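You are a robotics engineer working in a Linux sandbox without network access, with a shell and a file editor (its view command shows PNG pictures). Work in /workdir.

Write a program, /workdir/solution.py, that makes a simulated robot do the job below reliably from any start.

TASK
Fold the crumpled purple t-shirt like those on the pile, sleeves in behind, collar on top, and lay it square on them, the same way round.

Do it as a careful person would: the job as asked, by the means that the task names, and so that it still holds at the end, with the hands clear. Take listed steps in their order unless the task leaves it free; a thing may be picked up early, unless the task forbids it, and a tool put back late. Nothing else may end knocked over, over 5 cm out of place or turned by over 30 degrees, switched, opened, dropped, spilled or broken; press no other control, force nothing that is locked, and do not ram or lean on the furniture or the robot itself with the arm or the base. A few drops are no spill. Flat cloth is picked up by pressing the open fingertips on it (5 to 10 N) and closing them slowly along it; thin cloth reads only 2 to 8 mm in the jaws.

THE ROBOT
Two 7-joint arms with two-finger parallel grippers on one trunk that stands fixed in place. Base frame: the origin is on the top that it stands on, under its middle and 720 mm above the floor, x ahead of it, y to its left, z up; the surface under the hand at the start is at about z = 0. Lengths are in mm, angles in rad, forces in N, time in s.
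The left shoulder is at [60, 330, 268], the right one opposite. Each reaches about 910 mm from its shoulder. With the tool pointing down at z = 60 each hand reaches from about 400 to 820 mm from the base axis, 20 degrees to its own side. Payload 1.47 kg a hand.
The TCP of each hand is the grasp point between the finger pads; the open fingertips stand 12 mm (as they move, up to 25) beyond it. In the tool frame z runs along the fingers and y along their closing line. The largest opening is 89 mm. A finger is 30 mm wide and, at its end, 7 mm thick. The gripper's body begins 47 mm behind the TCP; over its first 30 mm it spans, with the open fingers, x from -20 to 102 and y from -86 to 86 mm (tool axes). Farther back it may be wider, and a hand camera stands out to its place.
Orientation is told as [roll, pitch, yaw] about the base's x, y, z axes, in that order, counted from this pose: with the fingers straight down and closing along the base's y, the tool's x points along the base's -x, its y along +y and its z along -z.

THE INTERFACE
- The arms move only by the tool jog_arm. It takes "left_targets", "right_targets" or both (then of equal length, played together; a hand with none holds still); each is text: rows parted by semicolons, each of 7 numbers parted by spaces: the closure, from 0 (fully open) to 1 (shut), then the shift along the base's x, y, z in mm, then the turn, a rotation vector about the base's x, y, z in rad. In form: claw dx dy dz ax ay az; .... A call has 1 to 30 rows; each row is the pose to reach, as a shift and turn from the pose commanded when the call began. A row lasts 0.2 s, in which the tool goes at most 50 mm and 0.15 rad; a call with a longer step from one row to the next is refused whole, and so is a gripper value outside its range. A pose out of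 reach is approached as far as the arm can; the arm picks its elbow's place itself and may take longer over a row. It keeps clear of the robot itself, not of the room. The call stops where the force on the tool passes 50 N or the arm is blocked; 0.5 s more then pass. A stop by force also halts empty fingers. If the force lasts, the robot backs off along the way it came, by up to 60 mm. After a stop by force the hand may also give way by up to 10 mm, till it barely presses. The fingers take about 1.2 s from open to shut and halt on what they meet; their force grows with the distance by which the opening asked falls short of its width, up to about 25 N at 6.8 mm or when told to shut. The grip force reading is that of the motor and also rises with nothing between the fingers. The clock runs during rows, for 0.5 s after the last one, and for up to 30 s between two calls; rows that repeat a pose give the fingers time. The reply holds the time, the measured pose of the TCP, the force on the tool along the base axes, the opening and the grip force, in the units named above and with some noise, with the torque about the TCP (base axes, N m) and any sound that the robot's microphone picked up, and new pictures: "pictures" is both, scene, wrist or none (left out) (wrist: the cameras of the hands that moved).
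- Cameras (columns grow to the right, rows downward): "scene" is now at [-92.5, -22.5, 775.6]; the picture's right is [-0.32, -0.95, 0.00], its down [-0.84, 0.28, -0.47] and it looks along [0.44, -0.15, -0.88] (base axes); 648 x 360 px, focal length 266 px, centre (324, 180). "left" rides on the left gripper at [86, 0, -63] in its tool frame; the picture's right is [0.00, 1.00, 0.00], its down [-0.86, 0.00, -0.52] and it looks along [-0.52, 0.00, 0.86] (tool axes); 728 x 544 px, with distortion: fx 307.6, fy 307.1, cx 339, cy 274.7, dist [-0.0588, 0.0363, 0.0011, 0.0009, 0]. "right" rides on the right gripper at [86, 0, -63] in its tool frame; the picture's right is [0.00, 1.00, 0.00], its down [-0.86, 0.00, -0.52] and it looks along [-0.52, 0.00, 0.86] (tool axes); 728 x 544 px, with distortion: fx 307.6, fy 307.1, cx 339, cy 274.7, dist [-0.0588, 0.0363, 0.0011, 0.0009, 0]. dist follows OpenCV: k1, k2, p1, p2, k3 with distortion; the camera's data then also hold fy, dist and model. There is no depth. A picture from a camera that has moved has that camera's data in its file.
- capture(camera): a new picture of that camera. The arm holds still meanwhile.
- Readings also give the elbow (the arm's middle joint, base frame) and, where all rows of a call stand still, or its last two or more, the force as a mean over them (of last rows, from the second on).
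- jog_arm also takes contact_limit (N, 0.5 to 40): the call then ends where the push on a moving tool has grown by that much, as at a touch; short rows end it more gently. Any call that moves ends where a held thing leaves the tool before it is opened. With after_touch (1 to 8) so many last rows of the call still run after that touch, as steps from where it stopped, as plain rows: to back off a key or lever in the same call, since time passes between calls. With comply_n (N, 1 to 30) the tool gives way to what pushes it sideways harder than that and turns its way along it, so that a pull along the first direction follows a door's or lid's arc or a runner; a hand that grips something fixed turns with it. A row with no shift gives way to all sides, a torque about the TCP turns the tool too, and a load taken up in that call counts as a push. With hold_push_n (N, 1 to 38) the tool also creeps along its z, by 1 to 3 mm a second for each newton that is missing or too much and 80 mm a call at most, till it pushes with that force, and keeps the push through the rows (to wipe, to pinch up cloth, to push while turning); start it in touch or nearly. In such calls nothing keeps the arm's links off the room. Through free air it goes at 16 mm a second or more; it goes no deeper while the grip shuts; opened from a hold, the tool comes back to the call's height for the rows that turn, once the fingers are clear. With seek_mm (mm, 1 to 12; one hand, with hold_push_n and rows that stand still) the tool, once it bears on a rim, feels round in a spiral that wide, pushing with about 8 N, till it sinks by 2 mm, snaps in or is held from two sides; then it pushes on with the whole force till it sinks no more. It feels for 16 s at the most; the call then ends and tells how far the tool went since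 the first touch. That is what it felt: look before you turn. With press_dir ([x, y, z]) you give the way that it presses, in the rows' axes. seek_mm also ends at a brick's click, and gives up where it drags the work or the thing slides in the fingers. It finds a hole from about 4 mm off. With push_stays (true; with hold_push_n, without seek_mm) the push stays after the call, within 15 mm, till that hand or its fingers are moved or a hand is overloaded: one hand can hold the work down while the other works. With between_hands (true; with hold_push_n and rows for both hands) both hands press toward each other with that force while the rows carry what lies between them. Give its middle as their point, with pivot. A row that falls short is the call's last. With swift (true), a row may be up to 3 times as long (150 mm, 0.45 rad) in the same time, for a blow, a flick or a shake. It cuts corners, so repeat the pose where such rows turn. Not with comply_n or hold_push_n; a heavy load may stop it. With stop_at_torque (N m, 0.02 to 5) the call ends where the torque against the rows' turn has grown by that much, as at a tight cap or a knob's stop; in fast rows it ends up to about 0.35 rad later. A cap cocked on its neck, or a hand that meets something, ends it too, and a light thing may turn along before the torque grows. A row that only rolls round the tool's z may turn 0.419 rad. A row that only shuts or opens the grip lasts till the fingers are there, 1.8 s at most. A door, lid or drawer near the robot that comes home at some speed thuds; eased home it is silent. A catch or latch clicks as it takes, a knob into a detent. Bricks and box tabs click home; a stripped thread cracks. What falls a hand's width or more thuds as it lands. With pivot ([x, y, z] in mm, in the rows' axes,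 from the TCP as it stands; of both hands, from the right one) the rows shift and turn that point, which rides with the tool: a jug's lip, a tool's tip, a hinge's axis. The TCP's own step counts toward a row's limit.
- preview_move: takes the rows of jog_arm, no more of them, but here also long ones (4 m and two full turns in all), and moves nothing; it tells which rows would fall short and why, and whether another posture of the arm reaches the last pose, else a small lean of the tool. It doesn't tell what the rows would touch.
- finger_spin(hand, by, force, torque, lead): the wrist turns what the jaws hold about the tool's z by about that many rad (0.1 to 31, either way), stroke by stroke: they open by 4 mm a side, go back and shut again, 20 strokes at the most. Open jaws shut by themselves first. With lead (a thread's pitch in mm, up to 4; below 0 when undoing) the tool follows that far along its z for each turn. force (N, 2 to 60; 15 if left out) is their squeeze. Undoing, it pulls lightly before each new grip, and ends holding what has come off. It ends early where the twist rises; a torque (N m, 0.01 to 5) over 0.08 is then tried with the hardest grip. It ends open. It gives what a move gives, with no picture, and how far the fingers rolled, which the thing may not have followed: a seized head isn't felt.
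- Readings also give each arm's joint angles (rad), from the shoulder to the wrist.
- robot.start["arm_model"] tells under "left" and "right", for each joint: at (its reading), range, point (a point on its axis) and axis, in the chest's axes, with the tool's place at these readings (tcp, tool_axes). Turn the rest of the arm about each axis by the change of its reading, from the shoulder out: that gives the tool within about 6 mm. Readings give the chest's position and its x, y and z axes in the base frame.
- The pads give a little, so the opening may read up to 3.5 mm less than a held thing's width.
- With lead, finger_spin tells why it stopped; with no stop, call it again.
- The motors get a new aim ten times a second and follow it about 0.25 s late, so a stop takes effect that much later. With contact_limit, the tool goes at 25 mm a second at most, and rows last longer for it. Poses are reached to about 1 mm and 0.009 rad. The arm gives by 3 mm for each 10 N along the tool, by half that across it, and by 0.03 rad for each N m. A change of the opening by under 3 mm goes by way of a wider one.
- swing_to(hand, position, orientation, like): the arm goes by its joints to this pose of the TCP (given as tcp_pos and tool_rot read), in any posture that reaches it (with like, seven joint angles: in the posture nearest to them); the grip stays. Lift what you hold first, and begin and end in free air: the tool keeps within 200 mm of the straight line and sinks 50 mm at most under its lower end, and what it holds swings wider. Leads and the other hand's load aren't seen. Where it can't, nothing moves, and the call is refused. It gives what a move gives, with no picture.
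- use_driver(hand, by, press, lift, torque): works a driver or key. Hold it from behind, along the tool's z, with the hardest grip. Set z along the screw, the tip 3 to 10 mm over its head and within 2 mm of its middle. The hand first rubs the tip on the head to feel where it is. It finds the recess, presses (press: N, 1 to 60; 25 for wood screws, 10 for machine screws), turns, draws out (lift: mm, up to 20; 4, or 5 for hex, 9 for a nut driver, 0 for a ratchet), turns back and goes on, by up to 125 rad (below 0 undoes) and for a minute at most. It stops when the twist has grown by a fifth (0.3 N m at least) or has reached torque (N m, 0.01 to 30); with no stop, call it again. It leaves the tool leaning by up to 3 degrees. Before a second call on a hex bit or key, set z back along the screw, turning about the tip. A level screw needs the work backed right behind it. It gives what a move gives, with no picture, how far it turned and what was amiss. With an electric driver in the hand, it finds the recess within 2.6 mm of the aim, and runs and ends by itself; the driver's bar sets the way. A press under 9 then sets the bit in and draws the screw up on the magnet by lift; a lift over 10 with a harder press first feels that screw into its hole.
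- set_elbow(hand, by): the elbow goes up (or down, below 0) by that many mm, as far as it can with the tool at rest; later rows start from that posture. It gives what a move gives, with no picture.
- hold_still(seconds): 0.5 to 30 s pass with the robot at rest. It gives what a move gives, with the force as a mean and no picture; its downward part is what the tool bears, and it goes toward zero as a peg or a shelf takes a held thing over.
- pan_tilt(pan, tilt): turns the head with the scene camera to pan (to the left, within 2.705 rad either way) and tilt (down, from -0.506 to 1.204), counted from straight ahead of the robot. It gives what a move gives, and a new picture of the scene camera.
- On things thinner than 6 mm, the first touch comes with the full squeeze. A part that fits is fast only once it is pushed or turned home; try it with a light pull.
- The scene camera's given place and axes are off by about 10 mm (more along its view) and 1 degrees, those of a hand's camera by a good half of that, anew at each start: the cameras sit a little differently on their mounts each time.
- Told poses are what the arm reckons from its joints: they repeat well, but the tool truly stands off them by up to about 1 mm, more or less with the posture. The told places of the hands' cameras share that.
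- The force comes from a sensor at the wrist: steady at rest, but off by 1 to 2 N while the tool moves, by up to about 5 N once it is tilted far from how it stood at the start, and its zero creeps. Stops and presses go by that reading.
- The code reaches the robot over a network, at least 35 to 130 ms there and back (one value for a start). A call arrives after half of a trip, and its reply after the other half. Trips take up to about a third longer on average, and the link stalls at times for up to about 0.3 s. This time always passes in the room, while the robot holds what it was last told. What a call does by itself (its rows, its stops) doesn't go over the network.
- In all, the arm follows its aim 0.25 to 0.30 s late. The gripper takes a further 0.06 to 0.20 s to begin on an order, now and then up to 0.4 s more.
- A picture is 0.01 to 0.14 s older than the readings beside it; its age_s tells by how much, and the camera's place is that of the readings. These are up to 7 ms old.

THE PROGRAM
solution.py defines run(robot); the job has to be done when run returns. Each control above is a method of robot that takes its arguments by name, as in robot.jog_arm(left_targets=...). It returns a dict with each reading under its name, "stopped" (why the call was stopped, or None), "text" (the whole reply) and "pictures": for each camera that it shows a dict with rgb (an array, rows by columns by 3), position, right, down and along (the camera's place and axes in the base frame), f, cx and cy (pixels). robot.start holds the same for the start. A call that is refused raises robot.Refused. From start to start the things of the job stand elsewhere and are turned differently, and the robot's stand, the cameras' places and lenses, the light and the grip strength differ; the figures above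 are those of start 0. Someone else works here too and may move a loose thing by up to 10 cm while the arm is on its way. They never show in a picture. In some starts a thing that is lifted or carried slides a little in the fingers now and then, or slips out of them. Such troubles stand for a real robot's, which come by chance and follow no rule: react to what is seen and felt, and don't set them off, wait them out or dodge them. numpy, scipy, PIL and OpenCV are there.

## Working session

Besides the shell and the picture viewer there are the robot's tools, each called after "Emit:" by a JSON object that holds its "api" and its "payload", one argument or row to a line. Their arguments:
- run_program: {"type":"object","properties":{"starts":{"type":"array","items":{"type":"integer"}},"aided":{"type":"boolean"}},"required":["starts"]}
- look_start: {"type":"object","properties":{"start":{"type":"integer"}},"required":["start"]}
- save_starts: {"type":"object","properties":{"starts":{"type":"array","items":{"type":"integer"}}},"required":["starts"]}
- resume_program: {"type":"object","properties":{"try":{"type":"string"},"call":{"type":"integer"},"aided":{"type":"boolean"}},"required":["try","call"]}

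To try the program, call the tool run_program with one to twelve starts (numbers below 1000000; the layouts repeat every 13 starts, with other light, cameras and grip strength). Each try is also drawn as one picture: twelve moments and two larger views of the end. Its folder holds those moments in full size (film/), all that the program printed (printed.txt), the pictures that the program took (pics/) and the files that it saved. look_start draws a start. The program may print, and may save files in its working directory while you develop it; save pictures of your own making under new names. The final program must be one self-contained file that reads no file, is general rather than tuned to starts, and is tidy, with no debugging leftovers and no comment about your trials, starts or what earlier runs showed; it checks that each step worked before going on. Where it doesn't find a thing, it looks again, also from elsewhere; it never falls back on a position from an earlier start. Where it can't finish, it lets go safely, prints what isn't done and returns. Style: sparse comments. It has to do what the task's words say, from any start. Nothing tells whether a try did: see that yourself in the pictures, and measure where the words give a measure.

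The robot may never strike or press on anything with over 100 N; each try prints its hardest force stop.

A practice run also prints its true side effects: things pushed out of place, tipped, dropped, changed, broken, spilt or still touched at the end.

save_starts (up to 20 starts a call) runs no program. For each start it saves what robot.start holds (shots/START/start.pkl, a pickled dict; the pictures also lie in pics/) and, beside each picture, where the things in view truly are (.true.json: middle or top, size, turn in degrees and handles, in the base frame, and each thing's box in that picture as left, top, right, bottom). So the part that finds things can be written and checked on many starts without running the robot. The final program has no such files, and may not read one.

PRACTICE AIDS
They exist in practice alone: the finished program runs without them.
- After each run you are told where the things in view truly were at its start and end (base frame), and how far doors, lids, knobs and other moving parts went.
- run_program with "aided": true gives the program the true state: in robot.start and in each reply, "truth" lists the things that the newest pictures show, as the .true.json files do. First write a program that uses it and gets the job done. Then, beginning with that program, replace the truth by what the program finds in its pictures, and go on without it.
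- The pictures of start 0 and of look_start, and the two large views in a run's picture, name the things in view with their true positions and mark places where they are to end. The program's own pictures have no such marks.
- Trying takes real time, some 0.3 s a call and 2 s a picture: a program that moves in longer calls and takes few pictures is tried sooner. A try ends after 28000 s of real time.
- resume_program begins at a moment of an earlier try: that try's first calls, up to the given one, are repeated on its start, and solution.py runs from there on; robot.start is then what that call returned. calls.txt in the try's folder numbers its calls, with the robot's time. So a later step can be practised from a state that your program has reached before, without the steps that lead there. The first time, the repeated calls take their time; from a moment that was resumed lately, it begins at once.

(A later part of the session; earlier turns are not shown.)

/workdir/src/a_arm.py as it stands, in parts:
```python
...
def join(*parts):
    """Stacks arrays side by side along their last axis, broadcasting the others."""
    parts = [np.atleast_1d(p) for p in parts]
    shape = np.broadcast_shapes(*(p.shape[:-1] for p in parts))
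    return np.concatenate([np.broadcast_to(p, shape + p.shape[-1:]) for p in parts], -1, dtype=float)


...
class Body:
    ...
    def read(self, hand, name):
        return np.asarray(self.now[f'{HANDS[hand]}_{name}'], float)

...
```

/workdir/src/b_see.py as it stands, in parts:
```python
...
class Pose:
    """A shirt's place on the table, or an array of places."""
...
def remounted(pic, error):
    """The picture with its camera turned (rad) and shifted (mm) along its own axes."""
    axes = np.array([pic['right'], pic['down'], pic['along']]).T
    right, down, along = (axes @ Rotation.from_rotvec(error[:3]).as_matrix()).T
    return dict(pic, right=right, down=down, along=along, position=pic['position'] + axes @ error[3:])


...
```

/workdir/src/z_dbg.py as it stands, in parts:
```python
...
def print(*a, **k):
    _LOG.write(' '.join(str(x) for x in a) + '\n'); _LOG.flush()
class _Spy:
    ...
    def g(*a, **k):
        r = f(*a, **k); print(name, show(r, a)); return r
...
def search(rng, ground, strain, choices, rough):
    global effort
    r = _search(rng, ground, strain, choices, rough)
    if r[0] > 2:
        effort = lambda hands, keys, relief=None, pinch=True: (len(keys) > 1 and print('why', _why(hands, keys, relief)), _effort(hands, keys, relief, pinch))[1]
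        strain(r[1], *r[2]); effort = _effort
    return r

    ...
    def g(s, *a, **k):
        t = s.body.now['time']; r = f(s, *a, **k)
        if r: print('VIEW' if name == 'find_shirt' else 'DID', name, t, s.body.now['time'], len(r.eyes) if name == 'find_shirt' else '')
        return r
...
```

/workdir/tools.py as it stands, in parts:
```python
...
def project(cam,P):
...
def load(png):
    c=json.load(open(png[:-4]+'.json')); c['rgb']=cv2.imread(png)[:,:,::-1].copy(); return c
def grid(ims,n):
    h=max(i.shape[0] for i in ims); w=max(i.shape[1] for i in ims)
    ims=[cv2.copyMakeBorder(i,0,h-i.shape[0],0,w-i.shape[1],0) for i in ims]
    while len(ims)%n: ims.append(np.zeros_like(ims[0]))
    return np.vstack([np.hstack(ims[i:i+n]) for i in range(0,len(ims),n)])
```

```bash
cd /workdir; cat src/z_dbg.py; echo ----; cat lg.sh; echo ----; cat rounds.py; echo ----; cat fin.py; echo ---; cat wall.sh; echo; echo ---; cat world.py; echo ---; cat tools.py; ls runs | tail -30; df -h . | tail -1
```

```text
import os as _os, re as _re, time as _time, traceback as _tb
_LOG = open('log.txt', 'w')
np.set_printoptions(precision=2, suppress=True, linewidth=200)
def print(*a, **k):
    _LOG.write(' '.join(str(x) for x in a) + '\n'); _LOG.flush()
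class _Spy:
    def __init__(s, r): s.r, s.start, s.Refused, s.n, s.truth = r, r.start, r.Refused, 0, r.start.get('truth')
    def __getattr__(s, name):
        def f(**k):
            t = _time.time()
            try: l = getattr(s.r, name)(**k)
            except s.Refused as e:
                print('   !! refused', name, e, {a: np.round(b, 2).tolist() for a, b in k.items() if isinstance(b, list)}); raise
            s.n += 1
            if 'left_tcp_pos' in l:
                print(f"#{s.n} {name} real {_time.time()-t:.0f} t={l['time']}", *[f"{h[0].upper()} {l[h+'_tcp_pos']} g{l[h+'_finger_gap']} F{l[h+'_wrist_force']} q3={l[h+'_joint angles'][2]:.2f} q7={l[h+'_joint angles'][6]:.2f}" for h in HANDS], l.get('stopped') or '')
            extra = [x for x in l['text'].split('\n') if x and not _re.match(r'(time|(left|right)_(tcp|tool|wrist|ft|finger|grip|joint|elbow|mean)|chest|head pan|stopped in|(left|right) joints allow)', x)]
            if extra: print('   >>', ' | '.join(extra)[:400])
            if l.get('truth'):
                s.truth = l['truth']
                if l.get('pictures'):
                    for t in l['truth']:
                        if t['name'] == 'purple t-shirt': print('   truth', {a: t[a] for a in ('own_corners', 'neck', 'lies_open', 'top_z', 'corners')})
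                        elif t['name'].startswith('folded'): print('   truth pile', t['centre'], t['yaw'])
            return l
        return f
_run = run
def run(robot):
    global SPY
    SPY = _Spy(robot)
    try: _run(SPY)
    except Exception: print(_tb.format_exc())
    print('cpu', _time.process_time())
def _logged(name, show):
    f = globals()[name]
    def g(*a, **k):
        r = f(*a, **k); print(name, show(r, a)); return r
    globals()[name] = g
_logged('search', lambda r, a: f'{r[0]:.2f} ground {float(a[1](Pose(r[1].at[None], np.array([r[1].angle])))[0]):.2f} {r[1].at.round()} {np.degrees(r[1].angle):.0f} {r[2]}')
_logged('mount_errors', lambda r, a: r * [57, 57, 57, 1, 1, 1])
def _why(hands, keys, relief):
    out = []
    for i, k in enumerate(keys):
        k = k.reshape(2, 6); arms = [Arm(h, k[h]) for h in BOTH]
        t = {'clash': clash(*arms)}
        for h in hands:
            a = arms[h]; t['strain%d' % h] = a.strain; t['lean%d' % h] = (k[h, 2] < 75) * excess(norm(a.extra_lean), 0.1, 0.75)
            if relief: t['relief%d' % h] = excess((a.balls[9:12, 2] - RADII[9:12] - relief(a.balls[9:12])).min(), 18, -2) + excess(k[h, 2] - relief(k[h]), -10, -35)
            if i == 0: t['tilt%d' % h] = excess(abs(a.axes[2, 1]), 0.03, 0.3)
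        out += [f'{i}:{n}={float(v):.1f}' + (f'(q7 {arms[int(n[-1])].joints[6]:.1f})' if n[:2] == 'st' else '') for n, v in t.items() if v > 0.5]
    return ' '.join(out)
_search, _effort = search, effort
def search(rng, ground, strain, choices, rough):
    global effort
    r = _search(rng, ground, strain, choices, rough)
    if r[0] > 2:
        effort = lambda hands, keys, relief=None, pinch=True: (len(keys) > 1 and print('why', _why(hands, keys, relief)), _effort(hands, keys, relief, pinch))[1]
        strain(r[1], *r[2]); effort = _effort
    return r

for _n in ('find_shoulders', 'find_hem'):
    _logged(_n, lambda r, a: r and f'{r.at.round()} {np.degrees(r.angle):.0f}')
def _method(name):
    f = getattr(Job, name)
    def g(s, *a, **k):
        t = s.body.now['time']; r = f(s, *a, **k)
        if r: print('VIEW' if name == 'find_shirt' else 'DID', name, t, s.body.now['time'], len(r.eyes) if name == 'find_shirt' else '')
        return r
    setattr(Job, name, g)
for _n in ('find_shirt', 'trail', 'spread', 'flatten', 'fold_half', 'fold_sides'): _method(_n)
----
# lg.sh run starts...
r=$1; shift
for k in "$@"; do echo "== $k"; grep -v '^#\|truth\|taken\|^why\|mount\|^ \[\|^cpu\|None$\|^side\|^dock\|   >>' runs/${r}_start$k/log.txt | sed 's/np.float[0-9]*//g; s/search \([0-9.]*\) .*/S\1/; s/VIEW find_shirt [0-9.]* /\nV /; s/DID \([a-z_]*\) .*/\U\1/; s/\([0-9]\.[0-9][0-9]\)[0-9]*/\1/g; s/find_//' | tr '\n' '|' | sed 's/||/\n/g' | cut -c1-330; echo; done
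----
import sys,re,glob
from tools import *
# rounds.py out run start [first n]: the rectified picture that each round started from
out,run=sys.argv[1],sys.argv[2]; ims=[]
first=int(sys.argv[4]) if len(sys.argv)>4 else 0; N=int(sys.argv[5]) if len(sys.argv)>5 else 99
for k in sys.argv[3].split(','):
    d=f'runs/{run}_start{k}'; L=open(d+'/log.txt').read().split('\n'); n=0; last=None; r=0; mid=None; got=[]
    calls=open(d+'/calls.txt').read().split('\n')
    pics=sorted(glob.glob(d+'/pics/*.png'))
    nums=[int(p.split('/')[-1][:3]) for p in pics if 'scene' not in p]; caps=[x for x in nums if nums.count(x)==1]
    for i,l in enumerate(L):
        if '>> taken' in l: n=caps.pop(0)
        m=re.search(r"own_corners': (\[\[.*?\]\]).*neck': (\[.*?\])",l)
        if m: cs=np.array(eval(m.group(1))); neck=eval(m.group(2))
        if re.match('VIEW',l) and n!=last:
            last=n; f=[p for p in pics if int(p.split('/')[-1][:3])<=n+0][-1]
            got.append((f,cs,neck,l))
    for f,cs,neck,l in got[first:first+N]:
        c=cs[:,:2].mean(0); R=370; res=2.6
        im=top(load(f),c[0]-R,c[0]+R,c[1]-R,c[1]+R,res,6)[:,:,::-1].copy()
        for p,t in zip([*cs,neck],'HHSSN'):
            cv2.putText(im,t,(int((c[1]+R-p[1])/res)-4,int((c[0]+R-p[0])/res)+4),0,0.4,(255,255,255),1)
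        cv2.putText(im,f's{k} '+f.split('/')[-1][:3],(3,14),0,0.45,(0,255,255),1); ims.append(im)
cv2.imwrite(out,grid(ims,6)); print(len(ims))
----
import sys,re,glob,json
from tools import *
# fin.py out run starts: the last pictures of the packet on the pile, in the pile's frame
out,run=sys.argv[1],sys.argv[2]; ims=[]
for k in sys.argv[3].split(','):
    d=f'runs/{run}_start{k}'; T=open(d+'/log.txt').read(); m=re.search(r'mount_errors \[\[(.*?)\]\n \[(.*?)\]\]',T)
    err=np.array([[float(x) for x in g.split()] for g in m.groups()])/[57,57,57,1,1,1]
    exec(''.join(open(f'src/{n}.py').read() for n in ('a_arm','b_see')))
    pics=sorted(glob.glob(d+'/pics/*.png')); nums=[int(p.split('/')[-1][:3]) for p in pics if 'scene' not in p]; caps=[x for x in nums if nums.count(x)==1]
    for l in T.split('\n'):
        if '>> taken' in l: n=caps.pop(0)
        m=re.match(r'   truth pile (\[.*\]) (.*)',l)
        if m and eval(m.group(1))[2]>20: pile=(*eval(m.group(1))[:2],float(m.group(2)))
        if l.startswith('inspect'):
            f=[p for p in pics if int(p.split('/')[-1][:3])==n][-1]; pic=remounted(load(f),err[int('right' in f)])
            P=Pose(pile[:2],np.radians(pile[2]+90)); r=0.75; u=np.arange(-180,180,r); S,L=np.meshgrid(u,-u)
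            uv=project(pic,join(P(S,L),55).astype(np.float32)); im=cv2.remap(pic['rgb'],uv,None,cv2.INTER_CUBIC)[:,:,::-1].copy()
            im=np.clip(im*(150/np.median(im[140:340,140:340].max(2))),0,255).astype(np.uint8)
            for sx in (-1,1):
                for sy in (-1,1): cv2.drawMarker(im,(int((180+sx*107.5)/r),int((180+sy*122)/r)),(0,255,255),0,12)
            cv2.putText(im,f's{k} {n}',(3,14),0,0.5,(0,255,255),1); ims.append(im)
cv2.imwrite(out,grid(ims,min(4,len(ims)))); print(len(ims))
---
sh build.sh; (python world.py a.png ${1-0 1 2 3 4 5} > /tmp/o1 2>&1 &  python world.py b.png ${2-7 8 9 10 11 12} > /tmp/o2 2>&1; wait); cat /tmp/o1 /tmp/o2 | sed 's/\[[^]]*\] -\?[0-9]* \[[^]]*\]//g; s/search/S/g; s/ground/g/g; s/np.float[0-9]*//g; s/side \[[^]]*\]//g; s/DID \([a-z_]*\) [0-9. ]*/\1 /g; s/Traceback.*line/TB/'
python -c "
import cv2,numpy as np
cv2.imwrite('v/c.png',np.vstack([cv2.imread('v/a.png'),cv2.imread('v/b.png')]))"

---
"""Stand-in world: drawn cloth states + kinematics. usage: world.py layouts..."""
import sys,os,time,glob,pickle,runpy,cv2,numpy as np
from fake import Fake,Rot,R0
import tcal as G
from tools import load,grid
V=lambda *a: np.array(a,float)
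def table_of(k):
    k=0 if k==6 else k
    f=f'/workdir/v/table{k}.npy'
    if not os.path.exists(f):
        m=np.any([G.morph(G.View([load(p)],0).kind==G.GREEN,cv2.MORPH_OPEN,8) for p in glob.glob(f'/workdir/runs/014_start{k}/pics/*.png')],0)
        np.save(f,cv2.boxPoints(cv2.minAreaRect(G.GRID[G.pieces(m,1e5)[0]])))
    return np.load(f)
PU,YE,WH,GR=(120,60,160),(240,200,60),(235,235,235),(70,110,80)
def mirror(p): return np.array(p+[(-a,b) for a,b in p[::-1]],float)
KEY=[(mirror([(35,-105),(47,-170)]),YE),(mirror([(50,-177),(50,-212)]),WH)]
DIAG=[(np.array([(-172,-467),(-174,-190),(-212,-209),(-267,-117),(-148,-39),(-56,0),(-30,-13),(0,-17),(30,-13),(56,0),(148,-39),(267,-117),(212,-209),(174,-191)],float),PU)]+KEY
HALF=[(mirror([(0,-10),(56,0),(174,-18),(174,-60),(260,-130),(205,-210),(174,-190),(174,-244)]),PU)]+KEY
FLAT=[(mirror([(0,-17),(30,-13),(56,0),(148,-39),(267,-117),(212,-209),(174,-191),(174,-467)]),PU)]+KEY
PILE=[(mirror([(103,-30+3),(101,-250+3)])+[0,27],PU)]+[(p+[0,5],c) for p,c in KEY]
class World(Fake):
    def __init__(s,k):
        super().__init__(k,lambda n:[]); s.table=table_of(k); t=G.T[k]; s.pile=G.Pose(t[:2],np.radians(t[2]+90)); s.k=k
        import json
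        c=[t for f in ('scene','left','right') for t in json.load(open(f'/workdir/shots/{k}/pics/000_{f}.true.json'))['things'] if t['name']=='purple t-shirt'][0]
        m=V(*c['centre'][:2]); s.shirt=[(m+0.8*(np.array(c['corners'])[:,:2]-m),PU)]
        s.claw={'left':0,'right':0}; s.path=[]; s.ims=[]; s.rng=np.random.default_rng(k); s.t=0
        s.mount={}
        for h in s.ch:
            p,R=s.pose(h); c=s.start['pictures'][h]; s.mount[h]=(R.T@(c['position']-p),R.T@np.array([c['right'],c['down'],c['along']]).T)
        s.start['pictures']={h:s.shot(h) for h in ('left','right')}|{'scene':s.start['pictures']['scene']}
    def pose(s,h):
        p,R,_,_=s.ch[h].forward(s.q[h]); return p[0],R[0]
    def render(s,c):
        H,W=c['rgb'].shape[:2]; im=np.full((H,W,3),(200,190,170),np.uint8)
        def fill(P,z,col):
            P=np.concatenate([np.linspace(a,b,25) for a,b in zip(P,np.roll(P,-1,0))])
            d=np.c_[P,np.full(len(P),z)]-c['position']; ax=np.array([c['right'],c['down'],c['along']]); q=d@ax.T
            q[:,2]=np.maximum(q[:,2],np.hypot(q[:,0],q[:,1])/2.2)
            cv2.fillPoly(im,[np.rint(G.project(c,(q@ax+c['position']).astype(np.float32))).astype(np.int32)],col)
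        fill(s.table,0,GR)
        for P,col in s.shirt: fill(P,5,col)
        for P,col in PILE: fill(s.pile.shifted(0,110)(*P.T),35,col)
        return dict(c,rgb=im)
    def shot(s,h):
        p,R=s.pose(h); a=R@s.mount[h][1]
        return s.render(dict(s.st['pictures'][h],position=p+R@s.mount[h][0],right=a[:,0],down=a[:,1],along=a[:,2]))
    def capture(s,camera): return dict(text='',stopped=None,pictures={camera:s.shot(camera)})
    def pan_tilt(s,pan,tilt):
        a=V(np.cos(pan)*np.cos(tilt),np.sin(pan)*np.cos(tilt),-np.sin(tilt)); r=V(np.sin(pan),-np.cos(pan),0)
        return dict(s.reply(),pictures={'scene':s.render(dict(s.st['pictures']['scene'],along=a,right=r,down=np.cross(a,r)))})
    def reply(s):
        r=super().reply(); r['pictures']={}; r['time']=round(s.t,1)
        for h in s.ch: r[h+'_finger_gap']=max(3.,89*(1-s.claw[h]))
        return r
    def swing_to(s,**k): s.t+=2; return super().swing_to(**k)
    def snap(s,label):
        im=np.full((G.NX,G.NY,3),200,np.uint8); P=lambda a:[np.array([G.px(p) for p in a])]
        cv2.fillPoly(im,P(s.table),GR[::-1])
        for A,col in [(s.pile.shifted(0,110)(*A.T),c) for A,c in PILE]+s.shirt: cv2.fillPoly(im,P(A),col[::-1])
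        for c in ((60,330),(60,-330),(0,0)): cv2.circle(im,G.px(c),30,(255,255,255),-1)
        for h,col in (('left',(0,0,255)),('right',(255,200,0))):
            A=[p[:2] for hh,p in s.path if hh==h]
            if A: cv2.polylines(im,P(A),False,col,3); cv2.circle(im,G.px(A[0]),8,col,-1)
        im=cv2.resize(im[50:520,100:780][::-1,::-1],None,fx=.4,fy=.4,interpolation=cv2.INTER_AREA); cv2.putText(im,f'{s.k} {label}',(3,14),0,.5,(0,0,0)); s.ims.append(im); s.path=[]
    def jog_arm(s,**k):
        hs=[h for h in s.ch if h+'_targets' in k]; tip=lambda h:s.pose(h)[0]+25*s.pose(h)[1][:,2]
        was={h:s.claw[h] for h in hs}; p0={h:tip(h) for h in hs}
        for h in hs:
            p,R=s.pose(h); last=np.zeros(7)
            for row in k[h+'_targets'].split(';'):
                v=np.array(row.split(),float); assert np.linalg.norm(v[1:4]-last[1:4])<=50 and (Rot.from_rotvec(v[4:])*Rot.from_rotvec(last[4:]).inv()).magnitude()<=0.15,(v,last)
                last=v; s.q[h]=s.ch[h].solve(s.q[h],p[None]+v[1:4],(Rot.from_rotvec(v[4:]).as_matrix()@R)[None],3,w=V(1,1,.3,1,1,1,1)); s.claw[h]=v[0]
                if v[0]>0.99 or (v[0]==0 and tip(h)[2]<10): s.path.append((h,tip(h)))
        s.t+=0.5+0.2*len(k[hs[0]+'_targets'].split(';'))
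        h=hs[0]
        if s.claw[h]==0 and p0[h][2]<10 and tip(h)[2]<10:
            d=(tip(h)-p0[h])[:2]; s.pile=G.Pose(s.pile.at+d-30*G.unit(d),s.pile.angle); s.snap('push')
        if was[h]>.99 and s.claw[h]<.9 and s.path:
            A=[p for hh,p in s.path if hh==h]; d=G.unit((A[-1]-A[-min(5,len(A))])[:2]); at=np.mean([tip(x)[:2] for x in hs],0); F=G.Pose(at,G.bearing(d))
            span=G.norm(tip(hs[0])-tip(hs[-1]))
            if len(hs)==1:
                Q=np.array(A)[::-1,:2]; u=np.r_[0,np.cumsum(G.norm(np.diff(Q,axis=0)))]; f=lambda l:V(np.interp(-l,u,Q[:,0]),np.interp(-l,u,Q[:,1]))
                s.shirt=[(np.array([f(l)+a*G.perp(G.unit(f(l)-f(l-30))) for a,l in mirror([(5,0),(70,-200),(70,-380),(10,-500)])]),PU)]; lab='trail'
            elif span>330:
                sg=s.rng.choice([1,-1]); u=V(.782,.623); s.face=s.rng.random()<.5
                if s.rng.random()<.6: s.shirt=[(F(sg*((P-[47.5,-292])@u),-((P-[47.5,-292])@G.perp(u))),c) for P,c in DIAG[:3 if s.face else 1]]; lab='A'
                else: s.shirt=[(F(*mirror([(265,0),(265,-30),(174,-70),(174,-320)]).T),PU)]+([(F.shifted(0,145)(*P.T),c) for P,c in [(mirror([(41,-145),(47,-170)]),YE),KEY[1]]] if s.face else []); lab="B"; s.fr=F.shifted(0,145)
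                lab+=' up' if s.face else ' down'
            elif span>230:
                B=[p for hh,p in s.path if hh!=h]; m0=(A[0]+B[0])[:2]/2; top=max(p[2] for p in A); waist=top<420
                c0=s.shirt[0][0].mean(0); d0=(s.fr.l*-1) if waist else m0-c0
                cr=lambda a,b: a[0]*b[1]-a[1]*b[0]>0
                s.face^=cr(d0,A[0][:2]-m0)!=cr(d,A[-1][:2]-at)
                s.fr=F.reversed().shifted(0,244) if waist else F.shifted(0,54) if span<280 else F.reversed().shifted(0,448)
                s.shirt=[(s.fr(*P.T),c) for P,c in (HALF if waist else FLAT)[:3 if s.face else 1]]; lab=('half' if waist else 'flat')+(' up' if s.face else ' down')
            else: s.shirt=[]; lab='side'
            s.snap(lab)
        r=s.reply()
        if k.get('pictures'): r['pictures']={h:s.shot(h) for h in hs}
        return r
if __name__=='__main__':
    rows=[]
    for k in map(int,sys.argv[2:]):
        os.makedirs(f'/tmp/d/start{k}',exist_ok=True); os.chdir(f'/tmp/d/start{k}'); w=World(k); t=time.time()
        g={}; exec(compile(open('/workdir/solution.py').read(),'/workdir/solution.py','exec'),g); g['mount_errors']=lambda shots: np.zeros((2,6)); g['ROUNDS']=8
        g['run'](w); g['_LOG'].close()
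        print(k,'real',round(time.time()-t),'sim',round(w.t),' | '.join(l.strip()[:110] for l in open('log.txt') if l[0]!='#' and not l.startswith(('half','face','find_','VIEW','cpu','hems','inspect'))))
        rows+=(w.ims+[np.zeros((188,272,3),np.uint8)]*7)[:7]
    cv2.imwrite('/workdir/v/'+sys.argv[1],grid(rows,7))
---
import numpy as np, cv2, pickle, json
def project(cam,P):
    P=np.asarray(P,float); d=P-np.asarray(cam['position'])
    x=d@np.asarray(cam['right']); y=d@np.asarray(cam['down']); z=d@np.asarray(cam['along'])
    zz=np.maximum(z,1e-6); x=x/zz; y=y/zz
    ok=z>1
    if 'dist' in cam:
        k1,k2,p1,p2,k3=cam['dist']; r2=x*x+y*y; ok&=r2<3
        q=1+k1*r2+k2*r2*r2+k3*r2**3
        x,y=x*q+2*p1*x*y+p2*(r2+2*x*x), y*q+p1*(r2+2*y*y)+2*p2*x*y
    u=cam['f']*x+cam['cx']; v=cam.get('fy',cam['f'])*y+cam['cy']
    return np.stack([np.where(ok,u,-1e4),np.where(ok,v,-1e4)],-1)
def top(cam,x0=-300,x1=900,y0=-700,y1=800,res=2.,z=0):
    xs=np.arange(x1,x0,-res); ys=np.arange(y1,y0,-res)
    X,Y=np.meshgrid(xs,ys,indexing='ij')
    uv=project(cam,np.stack([X,Y,X*0+z],-1)).astype(np.float32)
    return cv2.remap(cam['rgb'],uv[...,0],uv[...,1],cv2.INTER_LINEAR)
def load(png):
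    c=json.load(open(png[:-4]+'.json')); c['rgb']=cv2.imread(png)[:,:,::-1].copy(); return c
def grid(ims,n):
    h=max(i.shape[0] for i in ims); w=max(i.shape[1] for i in ims)
    ims=[cv2.copyMakeBorder(i,0,h-i.shape[0],0,w-i.shape[1],0) for i in ims]
    while len(ims)%n: ims.append(np.zeros_like(ims[0]))
    return np.vstack([np.hstack(ims[i:i+n]) for i in range(0,len(ims),n)])
014_start12
014_start2
014_start3
014_start4
014_start5
014_start7
014_start8
014_start9
015_start0
015_start1
015_start10
015_start11
015_start12
015_start2
015_start3
015_start4
015_start5
015_start7
015_start8
015_start9
016_start0
016_start1
016_start11
016_start12
016_start2
016_start4
016_start5
016_start7
016_start8
016_start9
/dev/vda        252G  3.1G   79G   4% /
```

```bash
cd /workdir; python fin.py v/a.png 016 1,2,5,8,9,12; sh lg.sh 016 0 1 2 4 5 7 8 9 11 12; ls runs/016_start2 runs/016_start2/film; tail -30 runs/016_start2/printed.txt
```

```text
6
== 0
|V 52.5 1|S0.67|S0.19|TRAIL
V 88.8 1|S1.75|SPREAD
V 130.4 1|face 0.00 [0. 0.] False|hem [ 686. -133.] 1|S1.72|FLATTEN
V 189.4 3|half -480.17 -21.79 0.85 -152.65 176.29 -183.74 247.28|face 0.00 [0. 0.] False|face 0.84 [-173.15  179.83] True|S0.87|FOLD_HALF
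V 221.4 1|half -262.21 8.33 3.14 -175.33 181.22 -220.80 243.96|face 0.15 [-172.64  111.61] False|face 0.00 [0. 0.] False|S1.56|SPREAD|the shirt was not found|the shirt was not found|the shirt was not found|Not done: the shirt is not folded|

== 1
|V 48.7 1|S0.33|S0.12|TRAIL
V 83.0 1|face 0.02 [ -5.76 198.88] False|S0.59|SPREAD
V 123.4 1|hem [  59. -153.] 178|S0.68|FLATTEN
V 168.8 2|half -454.55 -36.85 1.49 -184.76 181.31 -219.86 253.78|face 0.90 [-165.15  183.67] True|S0.27|FOLD_HALF
V 203.3 1|half -257.65 2.58 1.25 -169.01 190.99 -255.97 224.01|FOLD_SIDES|inspect [-111.43 -134.04] [116.61 128.58] [(array([ -5.41, -15.95]), (0.09))]|

== 2
|V 51.1 1|S0.12|S0.63|TRAIL
V 90.6 1|half -209.37 -25.63 3.46 -265.31 207.00 -265.31 259.14|face 0.06 [0. 0.] False|S0.47|SPREAD
V 138.7 1|hem [196. 270.] 144|S0.63|FLATTEN
V 195.8 2|half -493.32 -8.22 1.04 -177.21 166.78 -210.57 217.18|face 0.79 [-174.72  167.54] True|S0.28|FOLD_HALF
V 234.0 1|half -254.38 0.98 2.39 -178.57 175.18 -216.81 213.43|FOLD_SIDES|inspect [-120.01 -133.78] [104.09 130.47] [(array([-3.61, -9.42]), (0.07))]|the pile was not found|

== 4
|V 47.9 1|S0.23|S0.18|TRAIL
V 85.7 1|S0.46|SPREAD
V 123.0 1|hem [ 145. -136.] -176|S2.20|FLATTEN
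V 170.9 2|shoulders [ 214. -205.] -166|S0.63|FLATTEN
V 222.0 3|half -478.94 3.86 16.82 -188.74 130.56 -208.96 265.09|face 0.78 [-173.5   172.31] True|S0.32|FOLD_HALF
V 262.3 1|half -273.16 3.87 2.59 -175.39 183.07 -265.36 221.62|face 0.19 [-175.5  182. ] False|shoulders [ 418. -199.] -76|S1.02|FLATTEN
V 312.4 3|half -479.58 -19.36 5.38 -164.02 183.45 -214.97 223.61|face 0.83 [-164.92  188.34] True|S0.32|FOLD_HALF
V 353.0 1|half -266.25 9.84 1.84 -171.25 191.78 -201.36 219.94|face 0.16 [-164.13  190.56] False|S0.56|SPREAD|Not done: the shirt is not folded|

== 5
|V 50.9 1|S0.22|S0.50|TRAIL
V 90.1 1|S0.64|SPREAD
V 131.4 2|half -302.11 47.11 13.55 -203.50 349.51 -205.96 361.55|face 0.46 [-106.49  173.19] False|shoulders [293. 112.] -144|S0.38|FLATTEN
V 184.2 3|half -468.26 -0.98 5.43 -155.28 127.01 -221.20 246.47|face 0.59 [-162.9   203.96] True|S0.53|FOLD_HALF
V 224.8 1|half -262.04 3.32 2.18 -170.26 180.45 -232.80 225.10|face 0.15 [-169.12   64.43] False|S0.18|SPREAD
V 267.3 2|hem [692. 228.] -4|S0.23|FLATTEN
V 320.4 3|half -442.32 1.78 1.18 -230.10 113.24 -243.82 233.16|face 0.04 [0. 0.] False|face 0.68 [-170.91  168.2 ] True|S0.54|FOLD_HALF
V 358.4 1|half -252.10 1.10 1.15 -173.95 190.67 -216.37 230.21|FOLD_SIDES|inspect [-108.75 -148.39] [113.68 122.39] [(array([ -4.12, -23.47]), (0.04))]|

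== 7
|V 49.4 1|S0.06|TRAIL
V 89.5 1|half -200.57 -23.47 2.78 -269.24 197.08 -269.24 252.99|S0.32|SPREAD
V 132.0 1|hem [223. 382.] 141|S0.39|FLATTEN
V 182.1 3|half -490.40 -2.22 1.01 -174.20 171.39 -269.76 265.42|face 0.02 [0. 0.] True|face 0.91 [-172.41  174.89] True|S2.10|FOLD_HALF
V 222.9 1|half -261.21 1.81 4.84 -179.62 179.73 -222.08 219.24|face 0.15 [-92.63  79.9 ] False|S2.41|SPREAD
V 267.7 1|half -175.95 143.29 1.35 -259.29 209.38 -259.29 251.09|S0.11|S0.24|TRAIL
V 304.1 1|face 0.0 [0. 0.] False|S0.26|SPREAD
V 346.7 1|shoulders [406.  36.] -69|S0.32|FLATTEN|Not done: the shirt is not folded|

== 8
|V 45.5 1|S0.63|S0.18|TRAIL
V 88.4 1|S2.62|SPREAD
V 129.6 1|half -257.31 2.49 35.55 -176.71 196.57 -195.15 261.31|face 0.47 [  0.   171.98] True|shoulders [ 291. -294.] -131|S1.58|FLATTEN
V 177.5 2|half -264.04 7.16 57.19 -182.28 174.29 -210.12 230.37|face 0.34 [-157.54  162.79] True|S1.41|FOLD_HALF
V 219.7 1|half -259.33 6.88 4.31 -171.85 183.10 -218.51 211.55|face 0.17 [  0.   176.67] False|S2.42|SPREAD
V 262.2 1|hem [ 691. -105.] 2|S3.71|FLATTEN
V 306.3 2|half -273.15 -9.13 51.37 -176.61 158.60 -219.60 251.52|face 0.41 [-173.61  160.33] True|S1.37|FOLD_HALF
V 340.9 1|half -255.77 2.15 2.90 -173.36 173.76 -228.86 214.00|FOLD_SIDES|inspect [-114.59 -136.76] [111.36 120.49] [(array([  2.36, -15.77]), (0.04))]|

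== 9
|V 48.6 1|S0.11|S0.78|TRAIL
V 84.8 1|half -221.82 -2.17 2.00 -259.01 230.92 -259.01 253.84|face 0.19 [  0.   200.68] False|shoulders [487. 120.] -30|S0.17|FLATTEN
V 166.7 2|half -482.66 -6.96 4.39 -169.26 175.64 -255.89 214.01|face 0.89 [-163.54  181.14] True|S1.44|FOLD_HALF
V 205.1 1|half -267.30 -0.97 2.18 -173.57 181.96 -211.06 218.83|face 0.16 [-168.58  112.33] False|S0.78|SPREAD
V 247.3 2|half -474.11 -58.88 3.60 -165.14 172.04 -237.31 232.40|face 0.00 [0. 0.] False|face 0.90 [-172.15  178.71] True|S1.47|FOLD_HALF
V 283.6 1|half -255.25 4.03 2.04 -181.53 181.98 -219.17 221.54|FOLD_SIDES|inspect [-119.19 -134.41] [115.28 128.  ] [(array([  0.7 , -16.76]), (-0.05))]|the pile was not found|the pile was not found|

== 11
|V 42.1 1|S0.10|TRAIL
V 78.9 1|half -207.44 4.08 2.90 -265.61 197.99 -266.30 253.82|face 0.02 [0. 0.] False|shoulders [450. 158.] -21|S1.03|FLATTEN
V 117.2 1|half -479.83 -10.66 1.99 -169.53 174.06 -202.76 213.58|face 0.90 [-167.13  178.47] True|S2.38|FOLD_HALF
V 151.1 1|half -265.34 -0.15 4.84 -177.65 176.35 -231.55 220.54|face 0.18 [-169.17   92.64] False|S3.74|SPREAD
V 192.4 1|hem [198. 368.] 145|S0.42|FLATTEN
V 244.2 3|half -488.81 -2.44 1.50 -174.67 171.25 -265.70 232.60|face 0.02 [0. 0.] True|face 0.89 [-168.54  177.27] True|S2.41|FOLD_HALF
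V 288.8 1|half -262.27 0.37 4.90 -173.64 181.68 -213.57 226.52|face 0.15 [-86.1  127.67] False|S2.13|SPREAD
V 325.9 1|half -182.65 126.19 1.43 -234.25 211.73 -234.25 242.09|S0.09|S0.29|TRAIL|Not done: the shirt is not folded|

== 12
|V 49.0 1|S0.50|S0.57|TRAIL
V 101.2 1|S0.82|SPREAD
V 140.5 1|shoulders [400.  34.] -73|S0.29|FLATTEN
V 194.3 3|half -471.33 10.77 2.26 -138.26 162.99 -217.09 253.63|face 0.45 [-151.75  162.25] True|S0.71|FOLD_HALF
V 238.3 1|half -265.72 7.12 2.25 -163.06 169.37 -224.39 217.82|face 0.15 [-162.27  139.1 ] False|S0.17|SPREAD
V 277.8 2|hem [704. 279.] 7|S0.43|FLATTEN
V 331.4 3|half -460.52 -7.08 0.75 -161.20 186.62 -256.41 229.03|face 0.86 [-164.19  180.48] True|S0.79|FOLD_HALF
V 374.0 1|half -255.61 -0.98 1.39 -167.65 196.81 -225.00 257.51|FOLD_SIDES|inspect [-111.65 -141.6 ] [111.29 122.44] [(array([  1.85, -20.5 ]), (0.05))]|the pile was not found|

runs/016_start2:
calls.txt
film
film.png
log.txt
pics
printed.txt
solution.py

runs/016_start2/film:
00_0s.png
01_11s.png
02_28s.png
03_54s.png
04_82s.png
05_100s.png
06_129s.png
07_162s.png
08_200s.png
09_251s.png
10_302s.png
11_338s.png
```

View /workdir/v/a.png

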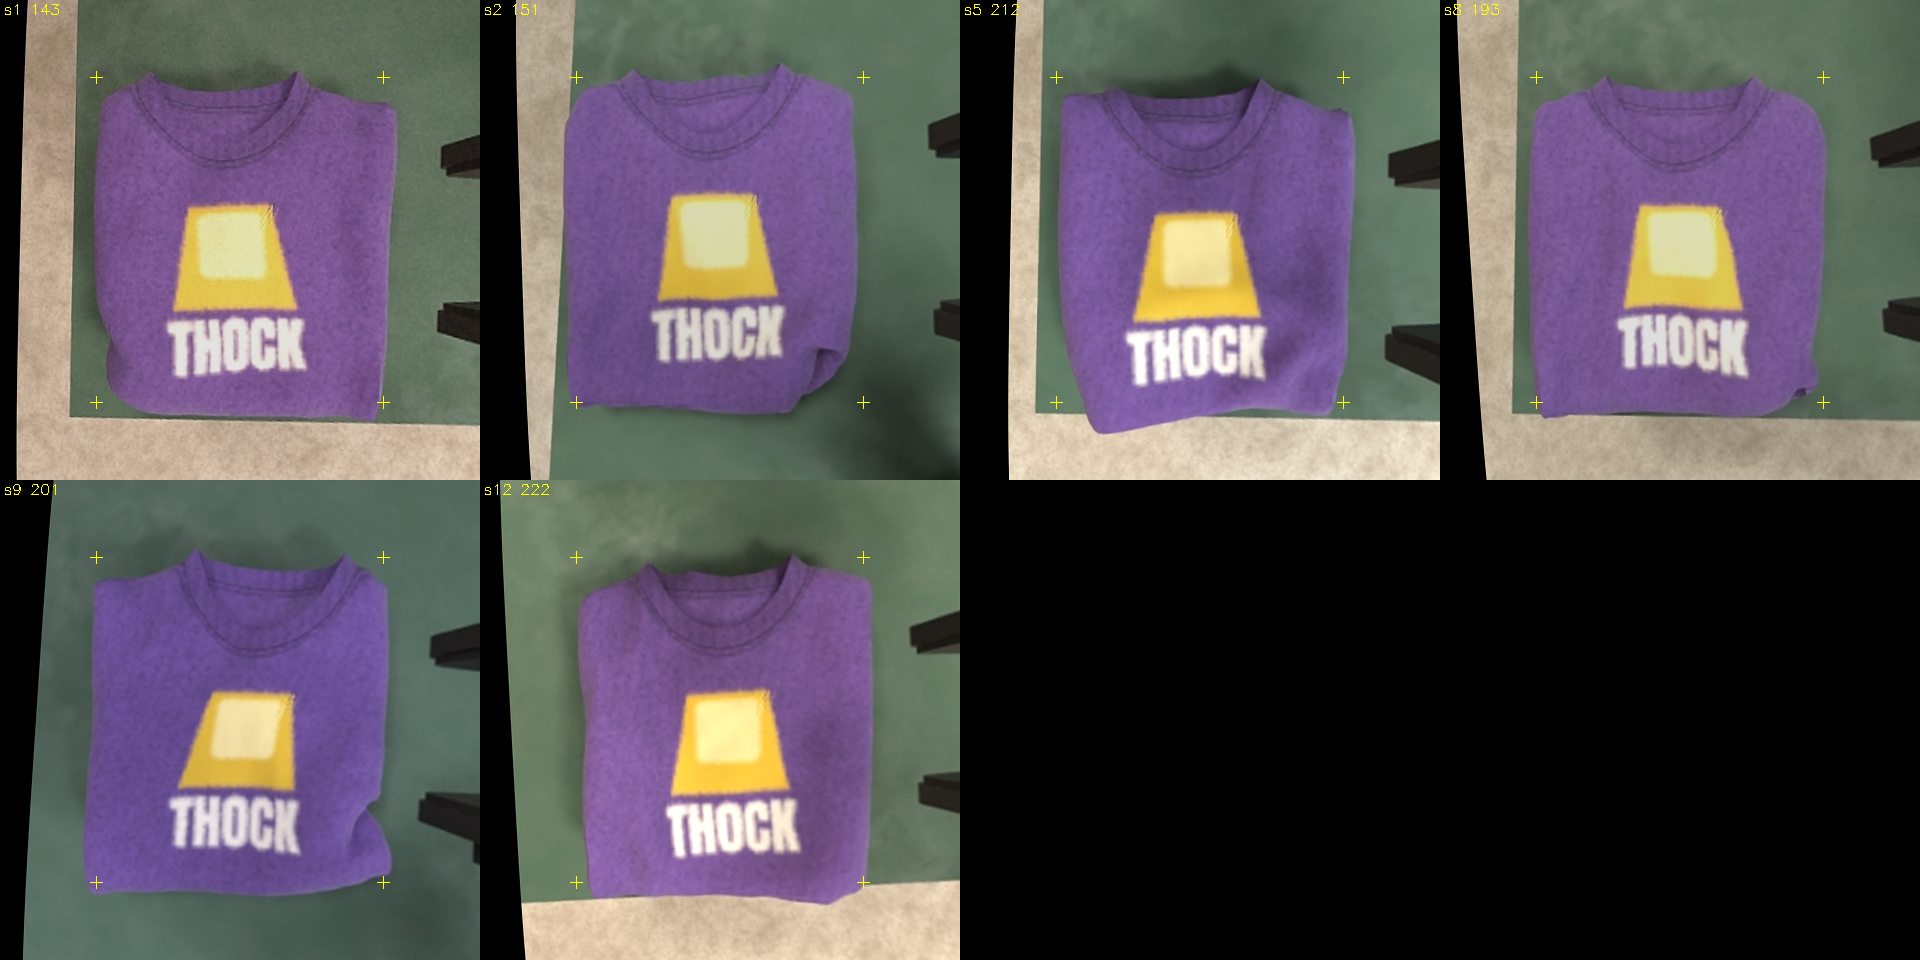

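```bash
cd /workdir; grep -n "truth" runs/016_start2/log.txt | tail -8 | cut -c1-700; ls runs/016_start2/pics | tail -24 | grep png | tr '\n' ' '; ls runs/016_start9/pics | tail -34 | grep png| tr '\n' ' '; python - <<'E'
import json
t=json.load(open('/workdir/shots/0/pics/000_scene.true.json'))
print(json.dumps(t)[:3000])
E
```

```text
226:   truth pile [280.0, 423.0, 31.0] -133.0
227:   truth pile [286.0, 420.0, 10.0] -135.0
230:   truth {'own_corners': [[364.0, 403.0, 50.0], [335.0, 370.0, 43.0], [307.0, 419.0, 42.0], [280.0, 387.0, 54.0]], 'neck': [374.0, 349.0, 45.0], 'lies_open': 0.29, 'top_z': 93.0, 'corners': [[150.0, 451.0, 58.0], [292.0, 276.0, 46.0], [429.0, 423.0, 54.0], [257.0, 581.0, 56.0]]}
231:   truth pile [280.0, 423.0, 31.0] -133.0
232:   truth pile [286.0, 420.0, 10.0] -135.0
235:   truth {'own_corners': [[364.0, 403.0, 50.0], [335.0, 370.0, 43.0], [307.0, 419.0, 42.0], [280.0, 387.0, 54.0]], 'neck': [374.0, 349.0, 45.0], 'lies_open': 0.29, 'top_z': 93.0, 'corners': [[150.0, 451.0, 58.0], [292.0, 276.0, 46.0], [429.0, 423.0, 54.0], [257.0, 581.0, 56.0]]}
236:   truth pile [280.0, 423.0, 31.0] -133.0
237:   truth pile [286.0, 420.0, 10.0] -135.0
081_left.png 096_left.png 101_right.png 105_left.png 118_right.png 123_left.png 133_left.png 138_left.png 151_left.png 161_left.png 163_left.png 165_left.png 119_right.png 125_left.png 139_left.png 142_left.png 147_left.png 160_right.png 163_left.png 174_left.png 183_left.png 189_left.png 201_left.png 211_left.png 213_left.png 215_left.png 225_left.png 227_left.png 228_left.png {"time_s": 0.0, "things": [{"name": "purple t-shirt", "centre": [333.0, -56.0, 24.0], "corners": [[221.0, -68.0, 13.0], [379.0, -168.0, 2.0], [460.0, 7.0, 13.0], [291.0, 60.0, 4.0]], "top_z": 70.0, "own_corners": [[333.0, 13.0, 1.0], [332.0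, -13.0, 2.0], [282.0, -81.0, 1.0], [453.0, 0.0, 1.0]], "lies_open": 0.2, "neck": [374.0, -110.0, 2.0], "box": [255, 144, 325, 206]}, {"name": "folded purple t-shirt", "centre": [349.0, 256.0, 31.0], "size": [215.0, 244.0, 21.0], "yaw": -179.0, "tilt": 0, "foot_top_z": [21.0, 41.0], "box": [153, 161, 233, 234]}, {"name": "folded purple t-shirt", "centre": [352.0, 258.0, 10.0], "size": [215.0, 244.0, 21.0], "yaw": 179.0, "tilt": 0, "foot_top_z": [-2.0, 22.0], "box": [168, 167, 231, 233]}]}
```

View /workdir/runs/016_start2/film.png

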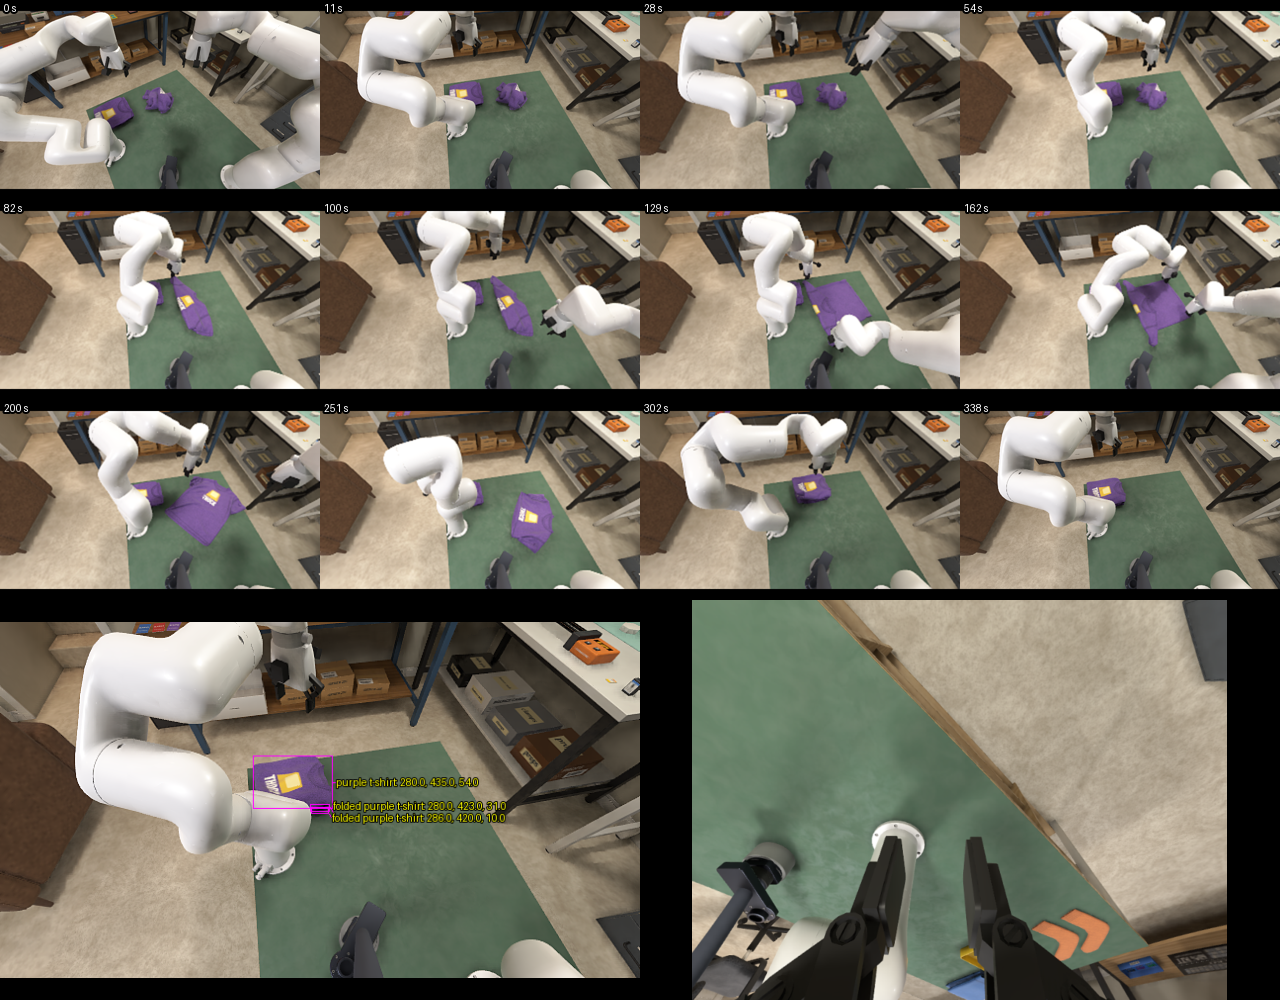

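```bash
cd /workdir; cat > hmap.py <<'E'
import sys,re,glob,json
from tools import *
# hmap.py out run:start:pic,pic,... : plane-sweep height map in the pile's frame
exec(''.join(open(f'src/{n}.py').read() for n in ('a_arm','b_see')))
ims=[]
for a in sys.argv[2:]:
    run,k,ns=a.split(':'); d=f'runs/{run}_start{k}'; T=open(d+'/log.txt').read(); m=re.search(r'mount_errors \[\[(.*?)\]\n \[(.*?)\]\]',T)
    err=np.array([[float(x) for x in g.split()] for g in m.groups()])/[57,57,57,1,1,1]
    fs=[glob.glob(f'{d}/pics/{int(n):03d}_*.png')[0] for n in ns.split(',')]
    pics=[remounted(load(f),err[int('right' in f)]) for f in fs]
    t=[(eval(a),float(b)) for a,b in re.findall(r'   truth pile (\[.*\]) (.*)',T) if eval(a)[2]>20][-1]
    P=Pose(t[0][:2],np.radians(t[1]+90)); r=1.; u=np.arange(-170,170,r); S,L=np.meshgrid(u,-u); zs=np.arange(-4,110,2.); C=[]
    for z in zs:
        W=[]
        for p in pics:
            w=cv2.remap(p['rgb'].astype(np.float32).sum(2),project(p,join(P(S,L),z).astype(np.float32)),None,cv2.INTER_LINEAR); w=cv2.GaussianBlur(w,(0,0),.8)-cv2.GaussianBlur(w,(0,0),4)
            W.append(w/np.sqrt(cv2.GaussianBlur(w*w,(0,0),4)+1))
        C.append(cv2.GaussianBlur(sum(a*b for a,b in itertools.combinations(W,2)),(0,0),7))
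    H=zs[np.argmax(C,0)]
    im=cv2.applyColorMap(np.clip((H-40)*255/60,0,255).astype(np.uint8),cv2.COLORMAP_JET)
    for i in range(30,340,35):
        for j in range(30,340,35): cv2.putText(im,str(int(H[i,j])),(j-8,i+4),0,.35,(0,0,0))
    ims+=[im]+[cv2.remap(p['rgb'],project(p,join(P(S,L),60).astype(np.float32)),None,cv2.INTER_LINEAR)[:,:,::-1] for p in (pics*3)[:3]]
cv2.imwrite(sys.argv[1],grid(ims,4))
E
python hmap.py v/a.png 016:2:161,163,165 016:9:225,227,228
```

```text
(no output)
```

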